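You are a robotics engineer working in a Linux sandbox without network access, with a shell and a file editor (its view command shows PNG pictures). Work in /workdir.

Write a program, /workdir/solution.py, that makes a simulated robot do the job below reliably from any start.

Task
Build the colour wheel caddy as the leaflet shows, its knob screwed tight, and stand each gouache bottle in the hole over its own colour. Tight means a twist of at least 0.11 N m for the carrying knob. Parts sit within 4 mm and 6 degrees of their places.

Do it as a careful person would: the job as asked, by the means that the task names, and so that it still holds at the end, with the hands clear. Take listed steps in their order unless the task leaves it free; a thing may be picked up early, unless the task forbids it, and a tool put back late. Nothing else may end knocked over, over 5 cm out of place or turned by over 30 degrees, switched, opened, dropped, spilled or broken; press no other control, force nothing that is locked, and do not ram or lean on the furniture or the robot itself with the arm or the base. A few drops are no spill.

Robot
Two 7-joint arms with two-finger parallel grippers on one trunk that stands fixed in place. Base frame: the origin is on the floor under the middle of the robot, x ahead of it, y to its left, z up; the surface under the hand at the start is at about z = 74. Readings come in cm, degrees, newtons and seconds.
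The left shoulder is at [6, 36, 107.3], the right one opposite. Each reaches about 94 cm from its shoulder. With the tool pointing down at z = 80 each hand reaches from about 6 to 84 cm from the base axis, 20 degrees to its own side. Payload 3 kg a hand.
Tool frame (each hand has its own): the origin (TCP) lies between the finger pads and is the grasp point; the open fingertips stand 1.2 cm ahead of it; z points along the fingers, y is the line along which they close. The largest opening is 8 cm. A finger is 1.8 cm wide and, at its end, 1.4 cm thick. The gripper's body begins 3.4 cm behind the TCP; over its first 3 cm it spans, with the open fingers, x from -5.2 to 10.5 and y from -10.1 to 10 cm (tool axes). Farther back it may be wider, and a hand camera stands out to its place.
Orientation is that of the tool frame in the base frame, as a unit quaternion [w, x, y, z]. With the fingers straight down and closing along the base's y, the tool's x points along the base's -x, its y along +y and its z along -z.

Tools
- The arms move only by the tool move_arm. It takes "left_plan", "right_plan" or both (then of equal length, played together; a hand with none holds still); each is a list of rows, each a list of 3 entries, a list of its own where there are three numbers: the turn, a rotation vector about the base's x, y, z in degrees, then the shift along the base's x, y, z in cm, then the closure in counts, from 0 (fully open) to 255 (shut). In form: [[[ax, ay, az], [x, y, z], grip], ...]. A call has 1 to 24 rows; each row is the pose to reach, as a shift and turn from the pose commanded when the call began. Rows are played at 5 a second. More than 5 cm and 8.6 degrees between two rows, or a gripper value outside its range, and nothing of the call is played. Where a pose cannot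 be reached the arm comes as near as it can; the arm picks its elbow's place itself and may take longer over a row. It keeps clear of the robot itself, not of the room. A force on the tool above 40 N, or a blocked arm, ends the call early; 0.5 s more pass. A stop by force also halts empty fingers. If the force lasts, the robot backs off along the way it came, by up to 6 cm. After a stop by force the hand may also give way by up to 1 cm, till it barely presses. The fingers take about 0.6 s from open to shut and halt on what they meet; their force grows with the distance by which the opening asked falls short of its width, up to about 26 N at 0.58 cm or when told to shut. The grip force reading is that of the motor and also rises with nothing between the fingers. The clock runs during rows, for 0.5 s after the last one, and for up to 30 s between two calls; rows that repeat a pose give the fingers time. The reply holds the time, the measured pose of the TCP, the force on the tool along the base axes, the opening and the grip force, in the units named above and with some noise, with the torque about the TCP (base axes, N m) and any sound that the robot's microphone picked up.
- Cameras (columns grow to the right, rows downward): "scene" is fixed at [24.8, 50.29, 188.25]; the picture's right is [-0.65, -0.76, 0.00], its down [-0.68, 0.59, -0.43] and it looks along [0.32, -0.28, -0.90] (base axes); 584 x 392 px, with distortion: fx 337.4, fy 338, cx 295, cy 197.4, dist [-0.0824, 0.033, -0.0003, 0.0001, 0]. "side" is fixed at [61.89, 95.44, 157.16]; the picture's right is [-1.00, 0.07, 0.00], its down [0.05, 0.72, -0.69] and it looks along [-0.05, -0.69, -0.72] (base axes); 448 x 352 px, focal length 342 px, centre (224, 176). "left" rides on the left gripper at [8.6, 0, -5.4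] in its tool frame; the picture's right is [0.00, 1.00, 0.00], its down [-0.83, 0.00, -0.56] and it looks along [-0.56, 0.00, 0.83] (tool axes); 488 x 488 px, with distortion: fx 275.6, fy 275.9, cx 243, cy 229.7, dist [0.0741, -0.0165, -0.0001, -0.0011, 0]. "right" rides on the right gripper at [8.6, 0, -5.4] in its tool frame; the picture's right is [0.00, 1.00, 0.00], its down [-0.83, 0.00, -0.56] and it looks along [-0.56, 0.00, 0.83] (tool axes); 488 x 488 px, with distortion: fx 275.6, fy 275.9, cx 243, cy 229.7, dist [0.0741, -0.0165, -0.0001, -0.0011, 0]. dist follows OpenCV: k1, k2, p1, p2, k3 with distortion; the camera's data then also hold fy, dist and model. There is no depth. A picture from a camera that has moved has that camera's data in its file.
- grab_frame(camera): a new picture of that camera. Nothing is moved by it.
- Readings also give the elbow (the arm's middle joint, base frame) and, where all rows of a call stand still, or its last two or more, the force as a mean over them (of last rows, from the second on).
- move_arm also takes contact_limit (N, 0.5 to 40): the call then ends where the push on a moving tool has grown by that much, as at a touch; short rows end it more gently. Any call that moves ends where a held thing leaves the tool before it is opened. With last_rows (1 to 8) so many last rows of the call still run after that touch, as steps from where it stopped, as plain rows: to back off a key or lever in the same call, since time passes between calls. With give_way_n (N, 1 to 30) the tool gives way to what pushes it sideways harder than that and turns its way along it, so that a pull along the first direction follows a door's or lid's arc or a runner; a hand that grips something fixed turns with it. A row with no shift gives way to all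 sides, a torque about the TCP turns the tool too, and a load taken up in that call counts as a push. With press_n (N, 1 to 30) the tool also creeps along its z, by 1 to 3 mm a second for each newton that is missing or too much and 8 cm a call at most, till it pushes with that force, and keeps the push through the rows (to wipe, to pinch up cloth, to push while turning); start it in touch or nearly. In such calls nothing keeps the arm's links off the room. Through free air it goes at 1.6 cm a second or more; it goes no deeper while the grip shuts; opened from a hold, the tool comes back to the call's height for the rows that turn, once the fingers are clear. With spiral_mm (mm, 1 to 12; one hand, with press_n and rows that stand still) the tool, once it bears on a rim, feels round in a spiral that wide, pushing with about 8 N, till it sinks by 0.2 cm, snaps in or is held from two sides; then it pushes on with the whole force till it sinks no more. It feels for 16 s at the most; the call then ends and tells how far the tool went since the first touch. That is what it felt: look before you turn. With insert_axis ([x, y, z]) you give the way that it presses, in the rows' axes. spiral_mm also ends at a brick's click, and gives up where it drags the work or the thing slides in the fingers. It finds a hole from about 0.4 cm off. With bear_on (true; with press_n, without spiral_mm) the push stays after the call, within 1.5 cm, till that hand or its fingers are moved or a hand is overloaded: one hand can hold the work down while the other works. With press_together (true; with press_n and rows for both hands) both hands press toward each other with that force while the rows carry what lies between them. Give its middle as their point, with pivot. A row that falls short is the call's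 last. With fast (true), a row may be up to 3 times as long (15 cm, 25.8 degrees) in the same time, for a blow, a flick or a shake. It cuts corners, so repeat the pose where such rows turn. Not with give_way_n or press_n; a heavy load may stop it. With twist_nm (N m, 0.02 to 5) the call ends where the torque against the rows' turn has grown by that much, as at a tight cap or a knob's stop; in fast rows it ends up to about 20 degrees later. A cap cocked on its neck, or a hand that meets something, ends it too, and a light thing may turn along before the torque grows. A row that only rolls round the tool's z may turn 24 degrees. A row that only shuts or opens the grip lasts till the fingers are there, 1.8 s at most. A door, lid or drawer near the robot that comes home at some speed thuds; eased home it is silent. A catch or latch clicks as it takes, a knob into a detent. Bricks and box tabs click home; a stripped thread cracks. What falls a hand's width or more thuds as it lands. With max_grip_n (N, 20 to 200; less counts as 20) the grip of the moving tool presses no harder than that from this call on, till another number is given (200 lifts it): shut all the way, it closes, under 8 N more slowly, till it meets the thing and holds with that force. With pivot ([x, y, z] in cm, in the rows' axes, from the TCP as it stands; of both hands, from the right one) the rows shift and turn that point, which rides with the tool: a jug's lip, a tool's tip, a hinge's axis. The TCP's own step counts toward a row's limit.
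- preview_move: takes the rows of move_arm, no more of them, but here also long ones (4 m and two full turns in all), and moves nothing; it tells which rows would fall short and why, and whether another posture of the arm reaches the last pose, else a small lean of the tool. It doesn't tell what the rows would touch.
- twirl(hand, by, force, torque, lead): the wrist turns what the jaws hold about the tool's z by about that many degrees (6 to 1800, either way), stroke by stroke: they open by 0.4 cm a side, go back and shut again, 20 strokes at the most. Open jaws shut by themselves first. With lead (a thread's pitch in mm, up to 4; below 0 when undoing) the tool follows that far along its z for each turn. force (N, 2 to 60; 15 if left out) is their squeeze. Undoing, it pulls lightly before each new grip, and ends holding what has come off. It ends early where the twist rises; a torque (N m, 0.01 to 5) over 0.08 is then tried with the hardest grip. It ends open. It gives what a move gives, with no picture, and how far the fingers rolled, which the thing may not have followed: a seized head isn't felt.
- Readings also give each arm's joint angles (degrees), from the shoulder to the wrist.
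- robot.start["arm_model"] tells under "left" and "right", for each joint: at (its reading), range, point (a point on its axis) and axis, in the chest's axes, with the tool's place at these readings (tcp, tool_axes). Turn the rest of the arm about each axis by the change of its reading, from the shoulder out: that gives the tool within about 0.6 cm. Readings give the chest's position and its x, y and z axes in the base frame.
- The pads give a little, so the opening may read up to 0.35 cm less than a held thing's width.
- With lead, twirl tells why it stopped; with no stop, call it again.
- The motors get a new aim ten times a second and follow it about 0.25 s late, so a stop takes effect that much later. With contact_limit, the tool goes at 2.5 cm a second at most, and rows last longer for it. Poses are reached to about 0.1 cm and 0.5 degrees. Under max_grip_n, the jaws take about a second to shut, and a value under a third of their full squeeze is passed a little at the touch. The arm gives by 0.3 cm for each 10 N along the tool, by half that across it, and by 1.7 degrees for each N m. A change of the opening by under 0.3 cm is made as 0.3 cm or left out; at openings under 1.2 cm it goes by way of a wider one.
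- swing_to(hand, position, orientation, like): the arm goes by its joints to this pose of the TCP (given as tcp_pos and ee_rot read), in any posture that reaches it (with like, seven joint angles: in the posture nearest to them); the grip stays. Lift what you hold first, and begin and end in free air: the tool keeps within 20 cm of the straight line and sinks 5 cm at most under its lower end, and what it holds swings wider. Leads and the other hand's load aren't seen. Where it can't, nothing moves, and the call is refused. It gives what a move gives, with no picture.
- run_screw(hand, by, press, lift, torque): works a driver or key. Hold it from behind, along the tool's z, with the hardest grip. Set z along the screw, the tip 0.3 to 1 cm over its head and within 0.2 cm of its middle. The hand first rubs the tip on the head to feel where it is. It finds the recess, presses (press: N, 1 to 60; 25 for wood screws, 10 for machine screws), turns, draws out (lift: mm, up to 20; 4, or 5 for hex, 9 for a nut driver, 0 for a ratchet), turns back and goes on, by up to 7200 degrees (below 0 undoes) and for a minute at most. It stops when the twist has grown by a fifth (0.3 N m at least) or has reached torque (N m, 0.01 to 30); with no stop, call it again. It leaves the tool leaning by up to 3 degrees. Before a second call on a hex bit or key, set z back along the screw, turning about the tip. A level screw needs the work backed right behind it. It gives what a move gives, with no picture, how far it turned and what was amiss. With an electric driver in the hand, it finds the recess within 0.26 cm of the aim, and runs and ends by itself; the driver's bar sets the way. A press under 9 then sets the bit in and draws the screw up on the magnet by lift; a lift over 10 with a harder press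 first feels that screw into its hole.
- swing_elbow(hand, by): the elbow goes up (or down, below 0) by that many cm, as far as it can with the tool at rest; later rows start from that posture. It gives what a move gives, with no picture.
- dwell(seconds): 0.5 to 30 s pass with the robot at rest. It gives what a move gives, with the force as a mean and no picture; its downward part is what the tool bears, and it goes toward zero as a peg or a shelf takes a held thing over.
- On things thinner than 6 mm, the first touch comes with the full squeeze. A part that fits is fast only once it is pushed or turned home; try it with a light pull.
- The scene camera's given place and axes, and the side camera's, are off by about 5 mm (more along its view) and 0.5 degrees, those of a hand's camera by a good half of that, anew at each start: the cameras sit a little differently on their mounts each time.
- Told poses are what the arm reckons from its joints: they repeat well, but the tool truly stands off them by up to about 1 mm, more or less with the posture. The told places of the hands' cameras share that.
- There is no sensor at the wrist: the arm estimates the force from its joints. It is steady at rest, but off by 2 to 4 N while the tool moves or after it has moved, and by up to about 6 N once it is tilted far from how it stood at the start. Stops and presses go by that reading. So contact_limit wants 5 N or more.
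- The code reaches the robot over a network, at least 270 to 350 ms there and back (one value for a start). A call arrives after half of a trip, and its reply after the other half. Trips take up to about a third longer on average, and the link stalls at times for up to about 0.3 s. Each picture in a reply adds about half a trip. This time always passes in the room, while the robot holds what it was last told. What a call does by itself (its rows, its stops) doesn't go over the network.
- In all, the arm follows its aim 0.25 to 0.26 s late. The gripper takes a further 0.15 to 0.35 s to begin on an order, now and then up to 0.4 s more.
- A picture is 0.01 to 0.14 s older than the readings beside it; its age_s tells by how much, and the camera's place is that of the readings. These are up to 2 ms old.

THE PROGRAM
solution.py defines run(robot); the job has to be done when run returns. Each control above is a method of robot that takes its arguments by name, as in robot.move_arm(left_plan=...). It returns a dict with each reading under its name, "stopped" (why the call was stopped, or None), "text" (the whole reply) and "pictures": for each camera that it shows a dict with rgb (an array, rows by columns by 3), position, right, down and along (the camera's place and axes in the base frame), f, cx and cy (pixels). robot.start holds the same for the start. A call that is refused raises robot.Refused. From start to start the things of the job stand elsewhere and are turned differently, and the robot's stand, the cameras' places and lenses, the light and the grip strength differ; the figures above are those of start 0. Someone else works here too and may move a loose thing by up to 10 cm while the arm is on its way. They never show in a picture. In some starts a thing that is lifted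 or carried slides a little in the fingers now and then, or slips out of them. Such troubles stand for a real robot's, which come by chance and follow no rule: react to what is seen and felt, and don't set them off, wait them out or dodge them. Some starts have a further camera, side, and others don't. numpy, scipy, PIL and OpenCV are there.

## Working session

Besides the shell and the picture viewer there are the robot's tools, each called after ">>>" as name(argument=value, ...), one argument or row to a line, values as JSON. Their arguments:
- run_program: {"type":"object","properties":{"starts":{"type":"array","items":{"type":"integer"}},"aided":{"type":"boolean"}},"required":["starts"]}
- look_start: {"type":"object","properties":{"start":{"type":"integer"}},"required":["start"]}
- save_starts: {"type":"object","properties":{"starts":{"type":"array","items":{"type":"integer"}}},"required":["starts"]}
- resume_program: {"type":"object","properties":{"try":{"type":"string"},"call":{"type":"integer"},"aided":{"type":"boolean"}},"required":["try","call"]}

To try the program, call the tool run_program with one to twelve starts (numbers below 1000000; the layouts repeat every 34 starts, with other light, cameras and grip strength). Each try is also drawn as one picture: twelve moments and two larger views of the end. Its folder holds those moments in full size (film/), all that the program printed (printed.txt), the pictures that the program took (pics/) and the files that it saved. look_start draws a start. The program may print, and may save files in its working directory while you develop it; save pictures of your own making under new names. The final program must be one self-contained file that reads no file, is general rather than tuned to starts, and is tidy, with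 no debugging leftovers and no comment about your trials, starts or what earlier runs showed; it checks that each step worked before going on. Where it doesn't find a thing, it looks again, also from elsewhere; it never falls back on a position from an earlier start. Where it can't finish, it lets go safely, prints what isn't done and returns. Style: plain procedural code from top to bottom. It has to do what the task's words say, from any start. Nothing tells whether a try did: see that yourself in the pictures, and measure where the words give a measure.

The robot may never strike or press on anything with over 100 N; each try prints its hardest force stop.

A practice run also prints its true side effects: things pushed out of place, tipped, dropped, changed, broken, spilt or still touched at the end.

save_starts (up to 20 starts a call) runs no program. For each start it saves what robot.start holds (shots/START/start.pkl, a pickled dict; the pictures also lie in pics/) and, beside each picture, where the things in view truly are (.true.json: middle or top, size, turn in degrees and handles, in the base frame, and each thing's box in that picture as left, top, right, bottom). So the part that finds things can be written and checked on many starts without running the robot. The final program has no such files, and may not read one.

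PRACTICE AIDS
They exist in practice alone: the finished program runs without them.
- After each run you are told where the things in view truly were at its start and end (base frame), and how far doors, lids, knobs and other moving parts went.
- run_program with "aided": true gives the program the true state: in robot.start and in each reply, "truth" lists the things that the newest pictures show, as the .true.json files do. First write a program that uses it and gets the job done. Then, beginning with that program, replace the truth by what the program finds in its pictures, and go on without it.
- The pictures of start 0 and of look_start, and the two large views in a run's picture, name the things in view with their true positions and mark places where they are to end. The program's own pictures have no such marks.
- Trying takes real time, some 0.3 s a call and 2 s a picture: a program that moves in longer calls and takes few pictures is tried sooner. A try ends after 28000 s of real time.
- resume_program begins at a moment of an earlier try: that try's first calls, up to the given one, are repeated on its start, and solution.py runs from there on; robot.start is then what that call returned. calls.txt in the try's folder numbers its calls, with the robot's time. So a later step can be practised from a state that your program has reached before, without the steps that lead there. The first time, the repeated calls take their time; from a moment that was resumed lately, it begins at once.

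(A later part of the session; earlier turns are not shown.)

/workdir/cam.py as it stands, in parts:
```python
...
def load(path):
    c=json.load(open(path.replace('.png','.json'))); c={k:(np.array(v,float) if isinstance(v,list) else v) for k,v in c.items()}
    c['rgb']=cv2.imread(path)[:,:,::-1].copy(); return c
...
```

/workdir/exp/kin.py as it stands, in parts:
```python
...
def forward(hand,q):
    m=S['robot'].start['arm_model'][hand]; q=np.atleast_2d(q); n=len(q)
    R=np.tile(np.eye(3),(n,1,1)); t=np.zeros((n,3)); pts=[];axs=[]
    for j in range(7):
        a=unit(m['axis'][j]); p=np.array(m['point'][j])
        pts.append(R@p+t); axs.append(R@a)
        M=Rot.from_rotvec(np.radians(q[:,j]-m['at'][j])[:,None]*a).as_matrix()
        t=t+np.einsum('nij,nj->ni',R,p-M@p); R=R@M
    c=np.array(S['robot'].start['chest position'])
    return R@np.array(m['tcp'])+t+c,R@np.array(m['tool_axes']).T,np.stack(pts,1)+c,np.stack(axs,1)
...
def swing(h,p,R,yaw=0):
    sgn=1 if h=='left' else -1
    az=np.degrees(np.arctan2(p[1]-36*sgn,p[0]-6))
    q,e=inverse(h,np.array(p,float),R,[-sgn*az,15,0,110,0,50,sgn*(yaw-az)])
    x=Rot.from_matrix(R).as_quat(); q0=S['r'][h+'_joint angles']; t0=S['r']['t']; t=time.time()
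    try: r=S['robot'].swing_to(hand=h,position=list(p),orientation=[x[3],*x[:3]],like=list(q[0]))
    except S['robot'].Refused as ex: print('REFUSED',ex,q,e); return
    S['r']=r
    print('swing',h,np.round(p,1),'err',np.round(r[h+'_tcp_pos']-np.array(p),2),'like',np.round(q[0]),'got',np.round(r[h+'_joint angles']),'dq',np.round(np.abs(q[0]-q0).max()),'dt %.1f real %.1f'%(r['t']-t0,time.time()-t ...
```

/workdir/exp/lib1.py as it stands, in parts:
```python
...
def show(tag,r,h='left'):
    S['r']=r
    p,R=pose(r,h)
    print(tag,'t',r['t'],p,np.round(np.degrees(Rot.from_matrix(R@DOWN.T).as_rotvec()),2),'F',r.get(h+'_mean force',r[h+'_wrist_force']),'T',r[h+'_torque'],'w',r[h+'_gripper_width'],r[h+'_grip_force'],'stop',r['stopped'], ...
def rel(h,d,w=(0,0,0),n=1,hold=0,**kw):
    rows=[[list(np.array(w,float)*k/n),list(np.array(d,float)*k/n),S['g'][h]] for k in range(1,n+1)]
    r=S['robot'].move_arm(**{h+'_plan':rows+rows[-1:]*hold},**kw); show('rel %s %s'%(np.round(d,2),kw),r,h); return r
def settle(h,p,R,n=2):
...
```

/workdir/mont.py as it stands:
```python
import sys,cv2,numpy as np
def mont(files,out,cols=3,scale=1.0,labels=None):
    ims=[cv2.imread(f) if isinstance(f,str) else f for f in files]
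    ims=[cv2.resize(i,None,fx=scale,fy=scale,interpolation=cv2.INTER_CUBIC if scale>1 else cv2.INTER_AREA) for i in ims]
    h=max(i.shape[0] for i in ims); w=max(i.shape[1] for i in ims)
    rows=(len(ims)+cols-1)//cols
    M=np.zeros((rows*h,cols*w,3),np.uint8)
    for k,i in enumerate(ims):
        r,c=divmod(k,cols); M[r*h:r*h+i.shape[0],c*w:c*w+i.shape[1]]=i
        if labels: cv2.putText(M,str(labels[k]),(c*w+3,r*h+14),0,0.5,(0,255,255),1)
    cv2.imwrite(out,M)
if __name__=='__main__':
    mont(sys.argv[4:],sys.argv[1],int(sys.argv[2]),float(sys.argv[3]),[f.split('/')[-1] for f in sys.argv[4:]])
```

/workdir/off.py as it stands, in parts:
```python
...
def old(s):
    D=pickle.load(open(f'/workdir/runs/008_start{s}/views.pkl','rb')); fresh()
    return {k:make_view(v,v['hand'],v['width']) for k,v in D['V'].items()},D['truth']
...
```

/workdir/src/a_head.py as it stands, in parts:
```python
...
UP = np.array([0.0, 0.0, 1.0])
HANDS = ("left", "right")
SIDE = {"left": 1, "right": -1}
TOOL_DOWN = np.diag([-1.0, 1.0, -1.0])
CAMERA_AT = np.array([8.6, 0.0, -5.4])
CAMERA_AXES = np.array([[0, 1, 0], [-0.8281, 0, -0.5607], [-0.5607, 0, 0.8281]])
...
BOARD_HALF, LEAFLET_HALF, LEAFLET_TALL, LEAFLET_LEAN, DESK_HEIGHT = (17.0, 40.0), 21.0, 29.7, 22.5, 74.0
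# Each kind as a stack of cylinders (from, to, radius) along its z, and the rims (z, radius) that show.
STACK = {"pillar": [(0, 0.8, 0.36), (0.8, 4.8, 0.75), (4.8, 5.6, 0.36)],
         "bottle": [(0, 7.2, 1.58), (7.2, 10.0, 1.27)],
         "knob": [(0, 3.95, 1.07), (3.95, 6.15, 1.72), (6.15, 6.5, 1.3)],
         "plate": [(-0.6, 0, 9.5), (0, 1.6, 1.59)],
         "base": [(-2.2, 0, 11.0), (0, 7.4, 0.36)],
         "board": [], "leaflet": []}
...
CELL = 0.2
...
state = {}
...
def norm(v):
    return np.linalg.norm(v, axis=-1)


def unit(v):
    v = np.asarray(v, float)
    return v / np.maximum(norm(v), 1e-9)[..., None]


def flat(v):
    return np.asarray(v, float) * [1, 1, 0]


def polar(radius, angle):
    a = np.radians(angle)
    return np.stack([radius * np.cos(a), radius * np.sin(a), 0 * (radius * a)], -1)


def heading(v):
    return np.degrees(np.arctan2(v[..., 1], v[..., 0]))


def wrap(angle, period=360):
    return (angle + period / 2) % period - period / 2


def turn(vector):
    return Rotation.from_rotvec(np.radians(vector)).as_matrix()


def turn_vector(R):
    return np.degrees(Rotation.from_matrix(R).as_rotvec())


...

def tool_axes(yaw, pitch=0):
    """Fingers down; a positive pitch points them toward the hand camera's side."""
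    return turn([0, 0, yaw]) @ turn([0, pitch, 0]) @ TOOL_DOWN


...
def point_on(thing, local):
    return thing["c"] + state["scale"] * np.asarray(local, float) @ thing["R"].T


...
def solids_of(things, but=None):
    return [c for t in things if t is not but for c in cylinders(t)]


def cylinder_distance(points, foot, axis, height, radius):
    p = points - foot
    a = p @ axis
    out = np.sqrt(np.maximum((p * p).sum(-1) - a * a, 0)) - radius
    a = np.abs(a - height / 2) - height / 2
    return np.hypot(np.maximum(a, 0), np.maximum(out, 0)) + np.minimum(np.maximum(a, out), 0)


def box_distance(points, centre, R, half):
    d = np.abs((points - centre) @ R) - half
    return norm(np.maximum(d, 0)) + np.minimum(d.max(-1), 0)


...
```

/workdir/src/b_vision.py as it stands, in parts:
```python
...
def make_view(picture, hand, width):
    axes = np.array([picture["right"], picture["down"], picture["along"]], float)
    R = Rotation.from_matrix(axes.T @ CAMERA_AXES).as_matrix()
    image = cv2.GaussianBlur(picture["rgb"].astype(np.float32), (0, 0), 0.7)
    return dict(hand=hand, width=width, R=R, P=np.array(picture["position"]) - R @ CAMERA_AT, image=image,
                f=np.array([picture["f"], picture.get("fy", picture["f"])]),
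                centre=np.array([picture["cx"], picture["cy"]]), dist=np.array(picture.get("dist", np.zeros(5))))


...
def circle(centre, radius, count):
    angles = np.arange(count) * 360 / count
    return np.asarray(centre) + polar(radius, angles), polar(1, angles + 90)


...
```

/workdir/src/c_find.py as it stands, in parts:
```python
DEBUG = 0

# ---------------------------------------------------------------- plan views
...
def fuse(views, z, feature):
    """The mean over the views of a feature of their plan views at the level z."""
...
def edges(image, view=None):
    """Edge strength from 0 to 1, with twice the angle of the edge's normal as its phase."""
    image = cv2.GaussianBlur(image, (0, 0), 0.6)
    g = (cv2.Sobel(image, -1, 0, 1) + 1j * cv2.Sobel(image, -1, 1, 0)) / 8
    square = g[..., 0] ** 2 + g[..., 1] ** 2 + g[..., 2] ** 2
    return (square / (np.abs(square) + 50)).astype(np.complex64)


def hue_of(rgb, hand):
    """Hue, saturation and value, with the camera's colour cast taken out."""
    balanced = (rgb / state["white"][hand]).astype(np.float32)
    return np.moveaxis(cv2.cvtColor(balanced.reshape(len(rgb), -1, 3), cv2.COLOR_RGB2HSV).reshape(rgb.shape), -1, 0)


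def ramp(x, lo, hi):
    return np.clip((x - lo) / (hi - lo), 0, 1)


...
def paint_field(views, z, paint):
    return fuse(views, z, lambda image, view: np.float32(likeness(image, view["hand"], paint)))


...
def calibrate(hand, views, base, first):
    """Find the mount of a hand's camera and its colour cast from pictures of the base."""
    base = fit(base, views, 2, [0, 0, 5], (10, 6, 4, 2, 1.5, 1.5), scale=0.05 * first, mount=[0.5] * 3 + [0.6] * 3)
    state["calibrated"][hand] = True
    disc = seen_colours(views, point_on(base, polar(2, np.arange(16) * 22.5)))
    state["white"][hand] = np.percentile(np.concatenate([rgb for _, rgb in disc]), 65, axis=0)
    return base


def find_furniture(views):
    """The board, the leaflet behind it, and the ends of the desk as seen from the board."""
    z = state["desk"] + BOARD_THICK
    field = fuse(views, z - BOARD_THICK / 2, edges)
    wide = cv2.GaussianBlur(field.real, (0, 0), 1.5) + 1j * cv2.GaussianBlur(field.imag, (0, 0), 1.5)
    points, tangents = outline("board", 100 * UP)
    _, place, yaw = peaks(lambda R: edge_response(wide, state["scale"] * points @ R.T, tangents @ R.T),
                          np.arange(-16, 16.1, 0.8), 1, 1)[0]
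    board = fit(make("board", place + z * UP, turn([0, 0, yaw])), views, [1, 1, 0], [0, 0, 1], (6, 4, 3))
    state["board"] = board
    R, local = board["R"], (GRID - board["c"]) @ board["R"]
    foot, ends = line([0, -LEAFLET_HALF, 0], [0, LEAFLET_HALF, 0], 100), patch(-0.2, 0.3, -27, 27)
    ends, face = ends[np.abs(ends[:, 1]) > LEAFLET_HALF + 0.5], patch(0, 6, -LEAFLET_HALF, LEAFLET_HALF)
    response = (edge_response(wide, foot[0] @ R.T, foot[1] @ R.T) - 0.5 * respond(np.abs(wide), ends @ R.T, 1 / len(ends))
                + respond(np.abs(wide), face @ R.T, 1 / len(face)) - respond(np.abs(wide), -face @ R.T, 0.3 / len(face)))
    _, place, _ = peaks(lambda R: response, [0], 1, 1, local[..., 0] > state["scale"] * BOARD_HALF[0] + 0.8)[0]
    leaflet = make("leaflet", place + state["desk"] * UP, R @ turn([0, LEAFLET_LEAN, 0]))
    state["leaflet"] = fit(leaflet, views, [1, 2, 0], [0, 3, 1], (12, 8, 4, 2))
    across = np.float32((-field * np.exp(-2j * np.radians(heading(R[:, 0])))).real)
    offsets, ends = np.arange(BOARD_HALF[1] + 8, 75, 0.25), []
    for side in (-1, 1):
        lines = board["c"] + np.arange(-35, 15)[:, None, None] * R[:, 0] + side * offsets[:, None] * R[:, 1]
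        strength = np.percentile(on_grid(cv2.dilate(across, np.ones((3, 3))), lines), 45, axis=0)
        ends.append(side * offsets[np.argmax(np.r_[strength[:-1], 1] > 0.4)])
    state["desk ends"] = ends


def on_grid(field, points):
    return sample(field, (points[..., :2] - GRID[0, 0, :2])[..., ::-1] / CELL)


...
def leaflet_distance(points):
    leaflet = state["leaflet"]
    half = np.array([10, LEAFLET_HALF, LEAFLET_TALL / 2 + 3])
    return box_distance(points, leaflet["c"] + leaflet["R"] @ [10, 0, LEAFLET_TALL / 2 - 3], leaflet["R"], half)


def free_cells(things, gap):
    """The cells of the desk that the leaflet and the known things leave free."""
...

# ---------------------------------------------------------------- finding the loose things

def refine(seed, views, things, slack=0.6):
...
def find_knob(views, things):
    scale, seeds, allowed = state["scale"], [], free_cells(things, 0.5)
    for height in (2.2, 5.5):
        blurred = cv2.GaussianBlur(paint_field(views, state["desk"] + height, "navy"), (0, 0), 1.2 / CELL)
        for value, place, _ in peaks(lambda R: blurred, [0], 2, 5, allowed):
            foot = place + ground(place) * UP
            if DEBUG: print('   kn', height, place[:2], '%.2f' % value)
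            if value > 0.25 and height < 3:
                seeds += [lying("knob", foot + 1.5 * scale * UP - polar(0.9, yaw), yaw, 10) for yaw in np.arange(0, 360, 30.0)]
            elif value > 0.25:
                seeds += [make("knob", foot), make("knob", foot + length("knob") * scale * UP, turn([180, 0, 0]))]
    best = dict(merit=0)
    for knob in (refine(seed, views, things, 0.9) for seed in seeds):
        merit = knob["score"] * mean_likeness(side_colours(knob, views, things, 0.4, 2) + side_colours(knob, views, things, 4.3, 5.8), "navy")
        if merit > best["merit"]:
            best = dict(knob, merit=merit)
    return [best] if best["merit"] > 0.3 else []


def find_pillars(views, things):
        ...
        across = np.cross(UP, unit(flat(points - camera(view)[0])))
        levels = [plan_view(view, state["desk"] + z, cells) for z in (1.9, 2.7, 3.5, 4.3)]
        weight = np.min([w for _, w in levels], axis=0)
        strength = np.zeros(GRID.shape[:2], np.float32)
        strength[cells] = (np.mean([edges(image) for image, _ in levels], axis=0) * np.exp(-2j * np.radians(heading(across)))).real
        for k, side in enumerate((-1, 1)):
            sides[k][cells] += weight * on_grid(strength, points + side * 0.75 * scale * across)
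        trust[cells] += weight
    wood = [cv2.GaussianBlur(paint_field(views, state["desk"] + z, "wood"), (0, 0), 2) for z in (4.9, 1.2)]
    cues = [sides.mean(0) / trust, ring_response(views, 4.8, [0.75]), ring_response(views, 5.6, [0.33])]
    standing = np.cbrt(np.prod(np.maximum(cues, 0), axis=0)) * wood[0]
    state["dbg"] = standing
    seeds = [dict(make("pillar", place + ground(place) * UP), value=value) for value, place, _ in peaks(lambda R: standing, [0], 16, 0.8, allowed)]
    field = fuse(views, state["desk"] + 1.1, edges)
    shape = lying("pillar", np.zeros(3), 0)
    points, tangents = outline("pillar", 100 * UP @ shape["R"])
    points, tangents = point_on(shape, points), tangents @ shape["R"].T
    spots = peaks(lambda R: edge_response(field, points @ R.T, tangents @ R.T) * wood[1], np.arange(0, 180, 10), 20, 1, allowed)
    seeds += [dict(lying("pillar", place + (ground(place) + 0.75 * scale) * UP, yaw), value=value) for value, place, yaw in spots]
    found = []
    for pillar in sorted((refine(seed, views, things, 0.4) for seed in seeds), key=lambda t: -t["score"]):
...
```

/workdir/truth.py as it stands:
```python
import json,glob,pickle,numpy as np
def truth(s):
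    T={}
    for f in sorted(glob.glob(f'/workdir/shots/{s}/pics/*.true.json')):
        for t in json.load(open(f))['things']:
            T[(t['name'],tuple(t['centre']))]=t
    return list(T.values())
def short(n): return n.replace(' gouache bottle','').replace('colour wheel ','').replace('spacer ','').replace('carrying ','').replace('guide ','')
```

View /workdir/v/a.png

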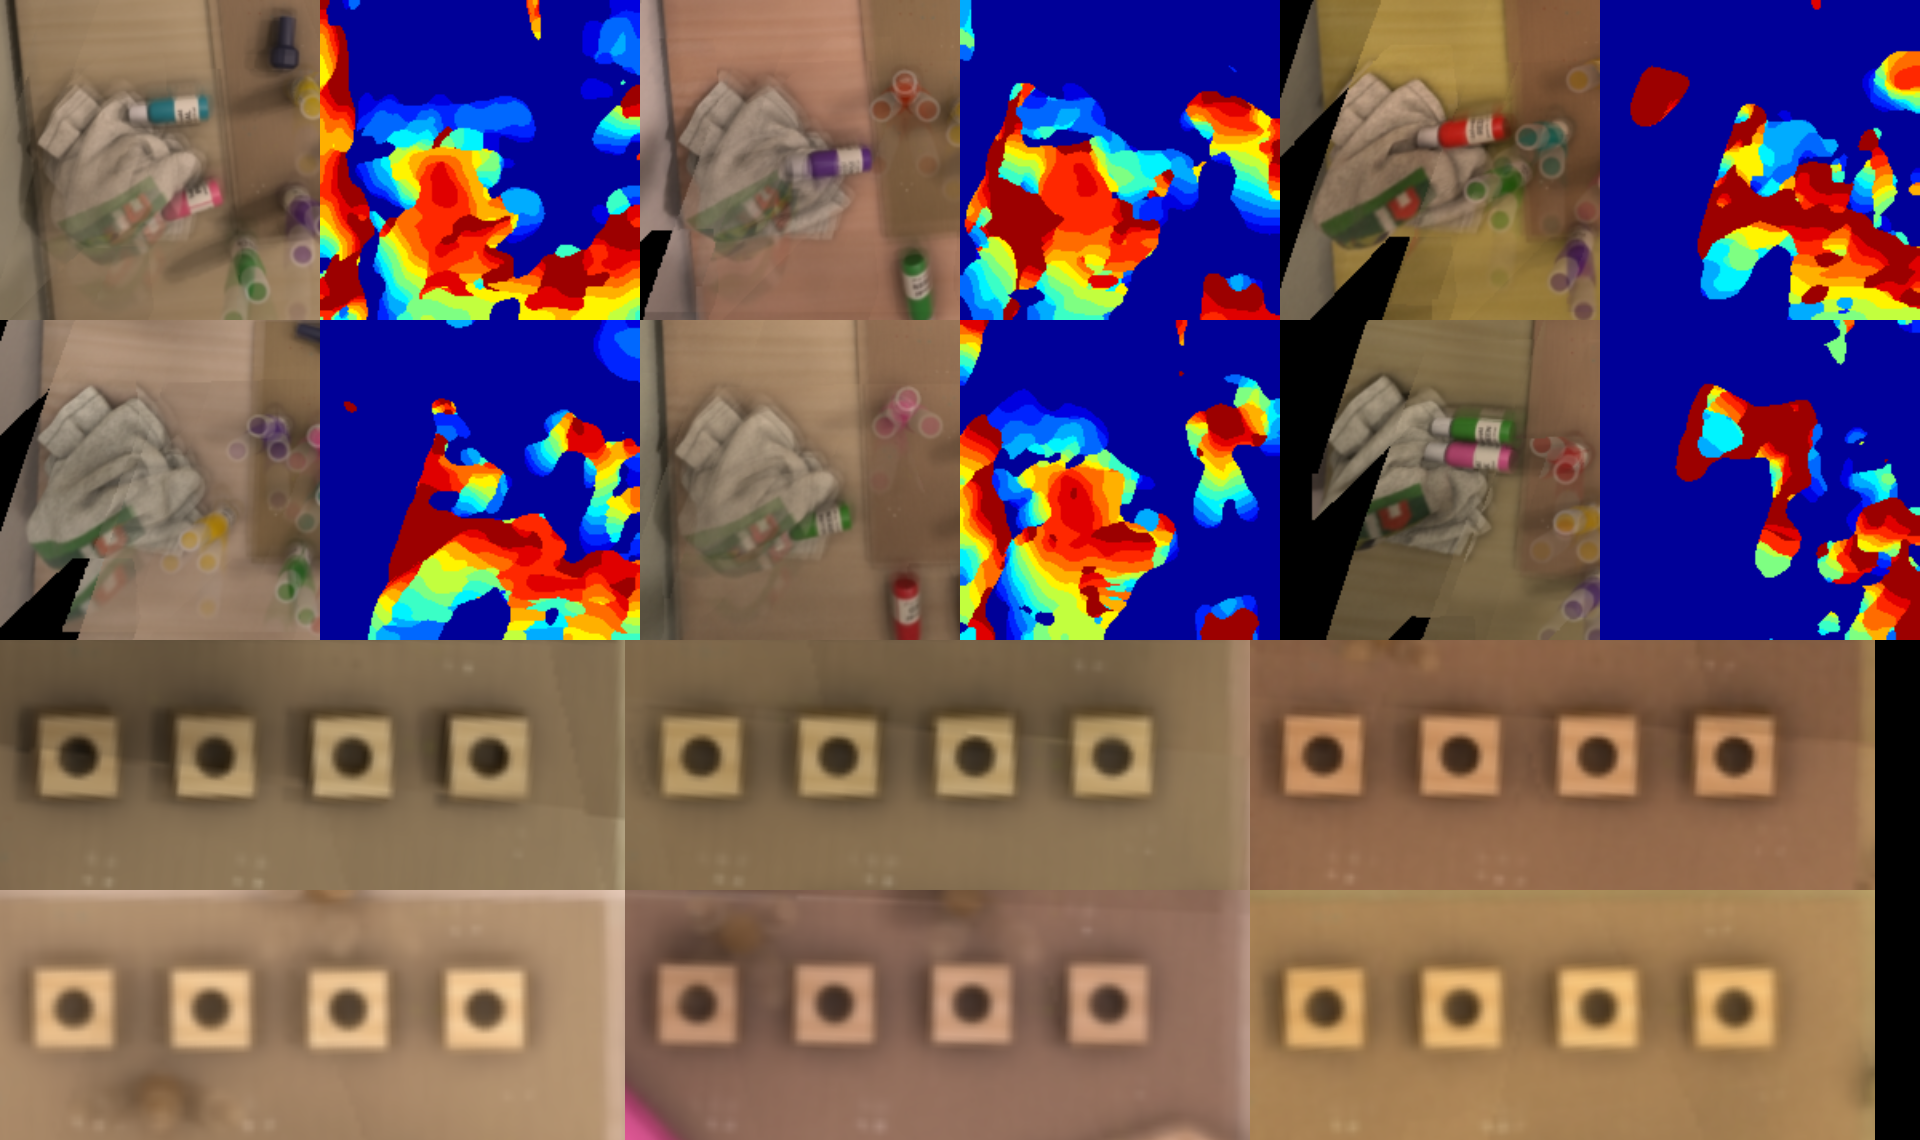

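```bash
cd /workdir; cat > src/d_arm.py <<'E'

# ---------------------------------------------------------------- the arms and the room around them

def forward(hand, q):
    """Tool places and axes, and the joints' points and axes, for a batch of joint angles."""
    model, chest = state["arms"][hand], state["chest"]
    R, shift, points, axes = np.tile(np.eye(3), (len(q), 1, 1)), np.zeros((len(q), 3)), [], []
    for j, (axis, point) in enumerate(zip(unit(model["axis"]), np.array(model["point"]))):
        points.append(R @ point + shift)
        axes.append(R @ axis)
        joint = turn((q[:, j] - model["at"][j])[:, None] * axis)
        shift = shift + np.einsum("nij,nj->ni", R, point - joint @ point)
        R = R @ joint
    return R @ model["tcp"] + shift + chest, R @ np.array(model["tool_axes"]).T, np.stack(points, 1) + chest, np.stack(axes, 1)


def shoulder(hand):
    return state["chest"] + state["arms"][hand]["point"][0]


def inverse(hand, P, R, seed=None):
    """Elbow-up joint angles for a batch of tool poses, and whether they reach them."""
    limits = np.array(state["arms"][hand]["range"]) + [4, -4]
    limits[3, 0] = STRAIGHT_ELBOW
    if seed is None:
        bearing = heading(P - 21 * R[:, :, 2] - shoulder(hand))
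        roll = SIDE[hand] * (heading(R[:, :, 1]) - 90 - bearing)
        seed = np.tile([0.0, 15, 0, 110, 0, 50, 0], (len(P), 1))
        seed[:, 0], seed[:, 6] = -SIDE[hand] * bearing, limits[6].mean() + wrap(roll - limits[6].mean())
    q = np.array(seed, float)
    for left in range(28, -1, -1):
        p, r, points, axes = forward(hand, q)
        miss = np.c_[P - p, 20 * np.radians(turn_vector(R @ r.transpose(0, 2, 1)))]
        J = np.concatenate([np.cross(axes, p[:, None] - points), 20 * axes], 2)
        solve = J @ np.linalg.inv(J.transpose(0, 2, 1) @ J + np.eye(6))
        drift = np.radians(q) * [0, 0, -0.5, 0, 0, 0, 0] * (left > 5)
        step = drift + np.einsum("nij,nj->ni", solve, miss - np.einsum("nji,nj->ni", J, drift))
        step /= np.maximum(1, np.abs(step).max(1, keepdims=True) / 0.4)
        q = np.clip(q + np.degrees(step), limits[:, 0], limits[:, 1])
    return q, norm(miss) < 0.1


def hand_points(width):
    """Points on the hand in the tool frame, with the room that each wants around it."""
    fingers = [(x * wide, side * (width / 2 + y * thick), z) for side in (-1, 1) for x in (-1, 0, 1) for y in (0, 0.5, 1)
               for z, wide, thick in ((1.08, 0.9, 1.4), (0, 0.9, 1.5), (-1.1, 1, 1.9), (-2.3, 1.05, 2.3))]
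    body = [(x, y, -3.6) for x in np.linspace(-2, 2, 5) for y in np.linspace(-10.2, 10.2, 21)]
    body += [(x * wide, y, z) for x in (-1, 1) for y in np.linspace(-10.2, 10.2, 9) for z, wide in ((-5.5, 2.6), (-8, 3), (-11, 3.3))]
    body += [(x, y, -3.9) for x in (-5.2, -4.1, -3, 3, 4, 5, 6, 7.1, 8.2, 9.3, 10.5) for y in (-1.7, -0.6, 0.6, 1.7)]
    body += [(x, y, z) for x in (-5.2, 10.5) for y in (-1.7, 1.7) for z in (-6, -8)]
    body += [p + z * UP for p in polar(4.7, np.arange(8) * 45.0) for z in (-11, -16, -23, -30)]
    body += [(x, y, z) for x in (-2.5, 2.5) for y in (-9.5, 9.5) for z in (-13, -16.5)]
    return np.array(fingers + body, float), np.r_[np.full(len(fingers), 0.1), np.full(len(body), 0.45)]


def rim_points(thing):
    rims = [circle([0, 0, z], r, 8 + 2 * int(r))[0] for a, b, r in STACK[thing["kind"]] for z in (a, (a + b) / 2, b)]
    return point_on(thing, np.concatenate(rims))


def link_points(joints):
    """Middles of balls, LINK_RADIUS wide, that cover an arm from the elbow to the wrist."""
    elbow, wrist = joints[:, 3], joints[:, 4]
    return np.stack([elbow, (elbow + wrist) / 2, (elbow + 3 * wrist) / 4, wrist, joints[:, 6]], 1)


def solid_distance(points, solids):
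    """From points, grouped by pose, to the nearest cylinder; far ones are skipped."""
    distance = np.full(points.shape[:-1], 9.0)
    lo, hi = points.min((0, 1)), points.max((0, 1))
    for foot, axis, height, radius in solids:
        centre, extent = foot + axis * height / 2, np.abs(axis) * height / 2 + radius * np.sqrt(np.maximum(1 - axis ** 2, 0)) + 9
        if (centre + extent > lo).all() and (centre - extent < hi).all():
            near = (np.abs(points - centre) < extent).all(-1)
            distance[near] = np.minimum(distance[near], cylinder_distance(points[near], foot, axis, height, radius))
    return distance


def room_distance(hand, points, things):
    """From points, grouped by pose, to the furniture, the robot's other parts and some things."""
    other = HANDS[1 - HANDS.index(hand)]
    robot = [(flat(shoulder(h)), UP, shoulder(h)[2] + 10, 12) for h in HANDS] + [(park_place(other) - 2 * UP, UP, 40, 13)]
    distance = solid_distance(points, solids_of(things) + robot)
    if "leaflet" not in state:
        return np.minimum(distance, points[..., 2] - state["desk"] - 12)
    board, scale = state["board"], state["scale"]
    local = (points - board["c"]) @ board["R"]
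    back = (state["leaflet"]["c"] - board["c"]) @ board["R"][:, 0] + 19
    return np.min([distance, points[..., 2] - state["desk"], leaflet_distance(points) - 0.7,
                   box_distance(local, -UP, np.eye(3), [scale * BOARD_HALF[0], scale * BOARD_HALF[1], 1]),
                   box_distance(local, scale * HOLDERS_AT, np.eye(3), scale * HOLDERS_HALF),
                   local[..., 1] - state["desk ends"][0] - 1, state["desk ends"][1] + 6 - local[..., 1], back - local[..., 0]], axis=0)


def placed(P, R, points):
    return P[:, None] + np.einsum("nij,kj->nki", R, points)


def pose_costs(hand, P, R, width, things, rise=0, yielding=()):
    """How awkward each tool pose is; infinite where it collides or, up to a rise above it, is out of reach."""
    points, room = hand_points(width)
    world, cost = placed(P, R, points), np.full(len(P), np.inf)
    clear = room_distance(hand, world, things) - room
    finger = room < 0.2
    pushed = np.maximum(0.1 - solid_distance(world, solids_of(yielding)), 0)
    ok = np.flatnonzero((clear.min(1) > 0) & (pushed[:, ~finger].max(1) == 0) & (pushed.max(1) < 1.3))
    if not len(ok):
        return cost
    q, reached = inverse(hand, P[ok], R[ok])
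    if rise:
        reached &= inverse(hand, P[ok] + rise * UP, R[ok], q)[1]
    limits = np.array(state["arms"][hand]["range"])
    links = room_distance(hand, link_points(forward(hand, q)[2]), things).min(1) - LINK_RADIUS
    cloth = np.maximum(on_grid(state["cloth"], world[ok]) - world[ok, :, 2], 0)
    value = (3 * ramp(clear[ok][:, finger].min(1), 0.9, 0) ** 2 + 3 * ramp(clear[ok][:, ~finger].min(1), 2, 0) ** 2
             + 8 * pushed[ok].max(1) + 1.5 * cloth[:, finger].max(1) + 0.7 * cloth[:, ~finger].max(1)
             + 2 * ramp(q[:, 3], 65, STRAIGHT_ELBOW) ** 2 + np.abs(q[:, 4]) / 100 + np.abs(q[:, 6] - limits[6].mean()) / 400
             + 2 * ramp(np.minimum(q - limits[:, 0], limits[:, 1] - q).min(1), 25, 4) ** 2)
    cost[ok] = np.where(reached & (links > 0), value, np.inf)
    return cost


# ---------------------------------------------------------------- moving

def command(name, **arguments):
    state["reading"] = getattr(state["robot"], name)(**arguments)
    note(name, {k: v for k, v in arguments.items() if k not in ("left_plan", "right_plan", "like", "orientation", "position")}, brief=1)  #D
    return state["reading"]


def pose(hand):
    w, x, y, z = state["reading"][hand + "_ee_rot"]
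    return np.array(state["reading"][hand + "_tcp_pos"], float), Rotation.from_quat([x, y, z, w]).as_matrix()


def opening(hand):
    return state["reading"][hand + "_gripper_width"]


def move(hand, P, R=None, step=3.0, rest=0, **options):
    """Go straight to a pose; tells why the move was stopped, if it was."""
    here, axes = pose(hand)
    shift, spin = P - here, np.zeros(3) if R is None else turn_vector(R @ axes.T)
    count = int(np.clip(np.ceil(max(norm(shift) / step, norm(spin) / 7)), 1, 24 - rest))
    rows = [[list(spin * k / count), list(shift * k / count), state["grip"][hand]] for k in range(1, count + 1)]
    return command("move_arm", **{hand + "_plan": rows + rows[-1:] * rest}, **options)["stopped"]


def free_move(hand, P, R=None, step=3.0):
    """A move that is meant to touch nothing."""
    stopped = move(hand, P, R, step)
    if stopped or norm(pose(hand)[0] - P) > 1:
        raise RuntimeError(f"the {hand} hand did not get where it should ({stopped})")


def set_opening(hand, width):
    state["grip"][hand] = int(np.clip(255 * (1 - width / 8), 0, 255))
    move(hand, pose(hand)[0], rest=2)


def all_things():
    return caddy() + state["loose"]


def path_room(hand, postures, points):
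    """The least room on the way by the joints from posture to posture."""
    q = np.concatenate([np.linspace(a, b, 2 + int(np.abs(b - a).max() / 2.5)) for a, b in zip(postures, postures[1:])])
    P, R, joints, _ = forward(hand, q)
    room = room_distance(hand, placed(P, R, points), all_things()).min(1)
    return np.minimum(room, room_distance(hand, link_points(joints), all_things()).min(1) - LINK_RADIUS)


def travel(hand, P, R):
    """Rise straight up, swing over everything to above a pose, and sink straight to it."""
    here, axes = pose(hand)
    points = hand_points(opening(hand))[0]
    if state["held"]:
        points = np.r_[points, rim_points(state["held"])]
    hang = [-(points @ r[2]).min() for r in (axes, R)]
    middle_way = shoulder(hand) + polar(44, heading((here + P) / 2 - shoulder(hand)))
    now, best = np.array([state["reading"][hand + "_joint angles"]]), None
    for detour, level in [(d, z) for d in (0, 1) for z in (13.5, 17.5, 22, 27)]:
        places = [p + UP * max(0, state["desk"] + level + h - p[2]) for p, h in zip((here, P), hang)]
        turned = [axes, R]
        if detour:
            places.insert(1, flat(middle_way) + UP * (state["desk"] + level + max(hang) + 4))
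            turned.insert(1, tool_axes(heading(R[:, 1]) - 90))
        q, reached = inverse(hand, np.array(places), np.array(turned))
        if places[0][2] > here[2] + 0.3:
            q[:1], reached[:1] = inverse(hand, places[0][None], axes[None], now)
        else:
            q[0], reached[0] = now[0], True
        if reached.all():
            room = path_room(hand, q, points)
            wanted = min(2.0, room[0] - 0.3, room[-1] - 0.3)
            if best is None or room.min() > best[0]:
                best = room.min(), places, turned, q
            if room.min() > max(wanted, 0.5):
                best = room.min(), places, turned, q
                break
    if best is None or best[0] < 0:
        raise RuntimeError(f"no clear way for the {hand} hand")
    _, places, turned, q = best
    note("travel", hand, P, "level", level, "detour", detour, "room %.1f" % best[0], "q", q[-1].round())  #D
    if places[0][2] > here[2] + 0.3:
        free_move(hand, places[0], axes, 4)
    for place, axes, posture in zip(places[1:], turned[1:], q[1:]):
        x, y, z, w = Rotation.from_matrix(axes).as_quat()
        reply = command("swing_to", hand=hand, position=list(place), orientation=[w, x, y, z], like=list(posture))
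        if reply["stopped"]:
            raise RuntimeError(f"the {hand} arm's swing was stopped ({reply['stopped']})")
    if places[-1][2] > P[2] + 0.3:
        free_move(hand, P, R, 4)


def park_place(hand):
    return np.array([28, 33 * SIDE[hand], DESK_HEIGHT + 36])


def park(hand):
    if norm(pose(hand)[0] - park_place(hand)) > 2:
        travel(hand, park_place(hand), tool_axes(0))


def make_way_for(hand):
    park(HANDS[1 - HANDS.index(hand)])


def look(hand):
    picture = state["robot"].grab_frame(camera=hand)["pictures"][hand]
    note("look", hand, count=1)  #D
    return make_view(picture, hand, opening(hand))


def look_at(point, count, hands=HANDS, height=24.0):
    """Pictures of a place from several sides, taken by the hand that gets there best."""
    yaws, pitches = (a.ravel() for a in np.meshgrid(np.arange(0, 360, 30.0), [20, 10, 0, -12, -25, -40]))
    R = np.array([tool_axes(yaw, pitch) for yaw, pitch in zip(yaws, pitches)])
    eyes = flat(point) + (state["desk"] + height) * UP - polar((state["desk"] + height - point[2]) * np.tan(np.radians(20 - pitches)), yaws)
    P = eyes - R @ CAMERA_AT
    costs = {h: pose_costs(h, P, R, 8, all_things()) + np.abs(pitches) / 30 for h in hands}
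    hand = min(hands, key=lambda h: np.sort(np.minimum(costs[h], 20))[:12].sum() - 4 * (norm(pose(h)[0] - park_place(h)) > 2))
    traits, chosen = np.c_[eyes / 12, R[:, :, 0], 2.5 * R[:, :, 2]], []
    for _ in range(count):
        novelty = np.min([np.minimum(norm(traits - traits[k]), 2) for k in chosen] + [np.full(len(P), 2)], axis=0)
        merit = 2 * novelty - costs[hand]
        if np.isfinite(merit.max()):
            chosen.append(int(merit.argmax()))
    if chosen:
        make_way_for(hand)
        widen(hand)
    views = []
    for k in sorted(chosen, key=lambda k: wrap(yaws[k] - heading(point - shoulder(hand)) + 45 * SIDE[hand])):
        travel(hand, P[k], R[k])
        views.append(look(hand))
    return views


def widen(hand):
    if state["grip"][hand]:
        set_opening(hand, 8)

E
python3 - <<'E'
s=open('/workdir/src/a_head.py').read()
s=s.replace('''CAMERA_AT =''','''STRAIGHT_ELBOW, LINK_RADIUS = 38, 6.5
CAMERA_AT =''',1)
s=s.replace('''# Each kind as a stack''','''HOLDERS_AT, HOLDERS_HALF = np.array([-12.35, 26.2, 0]), np.array([1.7, 9.9, 1.25])
# Each kind as a stack''',1)
open('/workdir/src/a_head.py','w').write(s)
s=open('/workdir/src/c_find.py').read()
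s=s.replace('DEBUG = 0\n','')
import re
s=re.sub(r'\n *if DEBUG[^\n]*','',s); s=s.replace('    state["dbg"] = standing\n','')
s=s.replace('''# ---------------------------------------------------------------- finding the loose things
''','''def find_cloth(views, things):
    """A rough height map of the grey, crumpled heap of cloth on the desk."""
    def crumpled(image, view):
        grey = ramp(hue_of(image, view["hand"])[1], 0.24, 0.14)
        return np.float32(cv2.GaussianBlur(np.abs(edges(image)), (0, 0), 3) * grey)

    field = cv2.GaussianBlur(fuse(views, state["desk"] + 2.5, crumpled), (0, 0), 2)
    disc = cv2.getStructuringElement(cv2.MORPH_ELLIPSE, (13, 13))
    mask = cv2.morphologyEx(np.uint8((field > 0.14) & free_cells(things, 0.3)), cv2.MORPH_OPEN, disc)
    count, labels, stats, _ = cv2.connectedComponentsWithStats(mask)
    heap = np.zeros_like(mask)
    if count > 1 and stats[1:, cv2.CC_STAT_AREA].max() * CELL ** 2 > 40:
        cells = np.argwhere(labels == 1 + stats[1:, cv2.CC_STAT_AREA].argmax())[:, ::-1]
        cv2.fillConvexPoly(heap, cv2.convexHull(np.int32(cells)), 1)
    state["cloth"] = np.float32(state["desk"] + np.minimum(1.2 * CELL * cv2.distanceTransform(heap, cv2.DIST_L2, 5), 10))


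# ---------------------------------------------------------------- finding the loose things
''')
open('/workdir/src/c_find.py','w').write(s)
E
cat > t9.py <<'E'
from off import *
ims=[]
for s in (0,7,11,16,19,28):
    V,T=old(s); st,th=pickle.load(open(f'v/th{s}.pkl','rb')); state.update(st); vs=[v for k,v in V.items() if k[0] in 'LR']
    find_cloth(vs,th); A=fuse(vs,state['desk']+2.5,lambda i,v:i).astype(np.uint8)[:,:,::-1].copy()
    for h in (.1,3,6): cv2.drawContours(A,cv2.findContours(np.uint8(state['cloth']>state['desk']+h),0,1)[0],-1,(0,0,255),1)
    ims.append(A[100:,:420])
mont(ims,'v/a.png',3,1)
E
python3 t9.py
```

```text
(no output)
```

View /workdir/v/a.png

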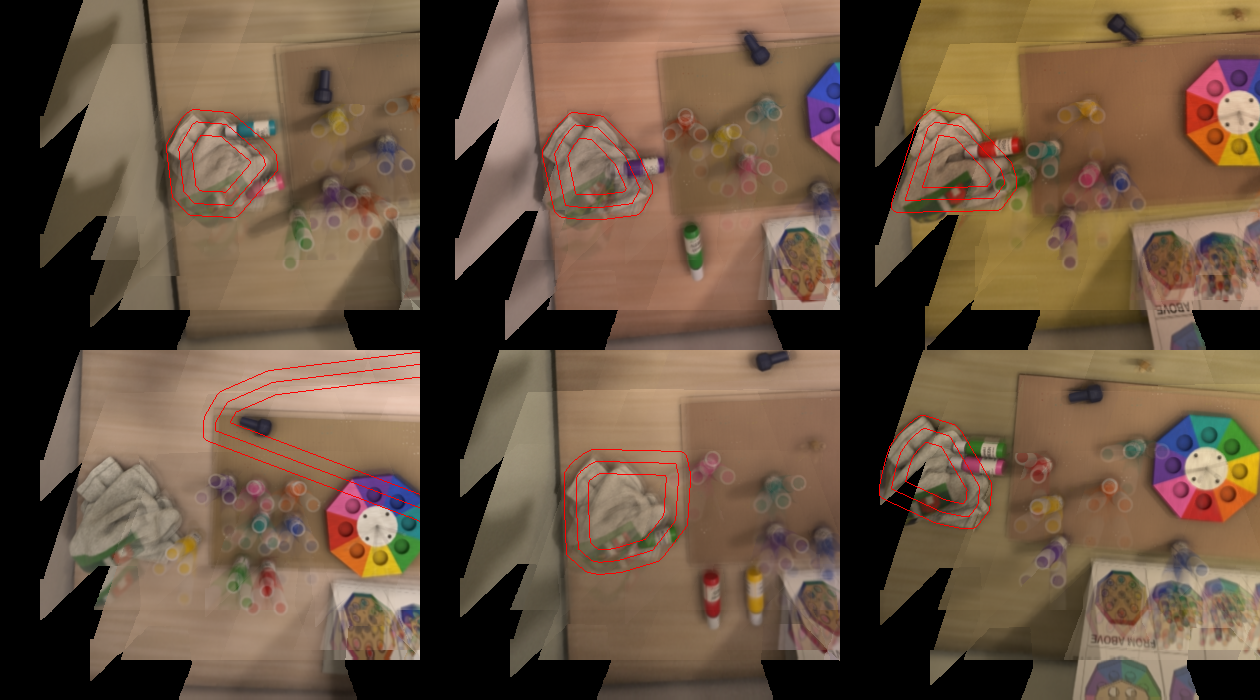

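```bash
cd /workdir; python3 - <<'E'
s=open('/workdir/src/c_find.py').read()
s=s.replace('''        grey = ramp(hue_of(image, view["hand"])[1], 0.24, 0.14)
        return np.float32(cv2.GaussianBlur(np.abs(edges(image)), (0, 0), 3) * grey)

    field = cv2.GaussianBlur(fuse(views, state["desk"] + 2.5, crumpled), (0, 0), 2)
    disc = cv2.getStructuringElement(cv2.MORPH_ELLIPSE, (13, 13))
    mask = cv2.morphologyEx(np.uint8((field > 0.14) & free_cells(things, 0.3)), cv2.MORPH_OPEN, disc)
''','''        e = edges(image)
        return np.float32((blur(np.abs(e), 1) - np.abs(blur(e, 1))) * ramp(hue_of(image, view["hand"])[1], 0.24, 0.14))

    field = blur(fuse(views, state["desk"] + 2.5, crumpled), 0.4) * free_cells(things, 0.3)
    disc = cv2.getStructuringElement(cv2.MORPH_ELLIPSE, (13, 13))
    mask = cv2.morphologyEx(np.uint8(field > max(0.55 * blur(field, 3).max(), 0.04)), cv2.MORPH_OPEN, disc)
''')
s=s.replace('''def hue_of(''','''def blur(field, width):
    if np.iscomplexobj(field):
        return blur(field.real, width) + 1j * blur(field.imag, width)
    return cv2.GaussianBlur(field, (0, 0), width / CELL)


def hue_of(''')
s=s.replace("cv2.GaussianBlur(field.real, (0, 0), 1.5) + 1j * cv2.GaussianBlur(field.imag, (0, 0), 1.5)","blur(field, 0.3)")
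s=s.replace('''cv2.GaussianBlur(paint_field(views, state["desk"] + height, "navy"), (0, 0), 1.2 / CELL)''','''blur(paint_field(views, state["desk"] + height, "navy"), 1.2)''')
s=s.replace('''cv2.GaussianBlur(paint_field(views, state["desk"] + z, "wood"), (0, 0), 2)''','''blur(paint_field(views, state["desk"] + z, "wood"), 0.4)''')
open('/workdir/src/c_find.py','w').write(s)
E
python3 t9.py
```

```text
(no output)
```

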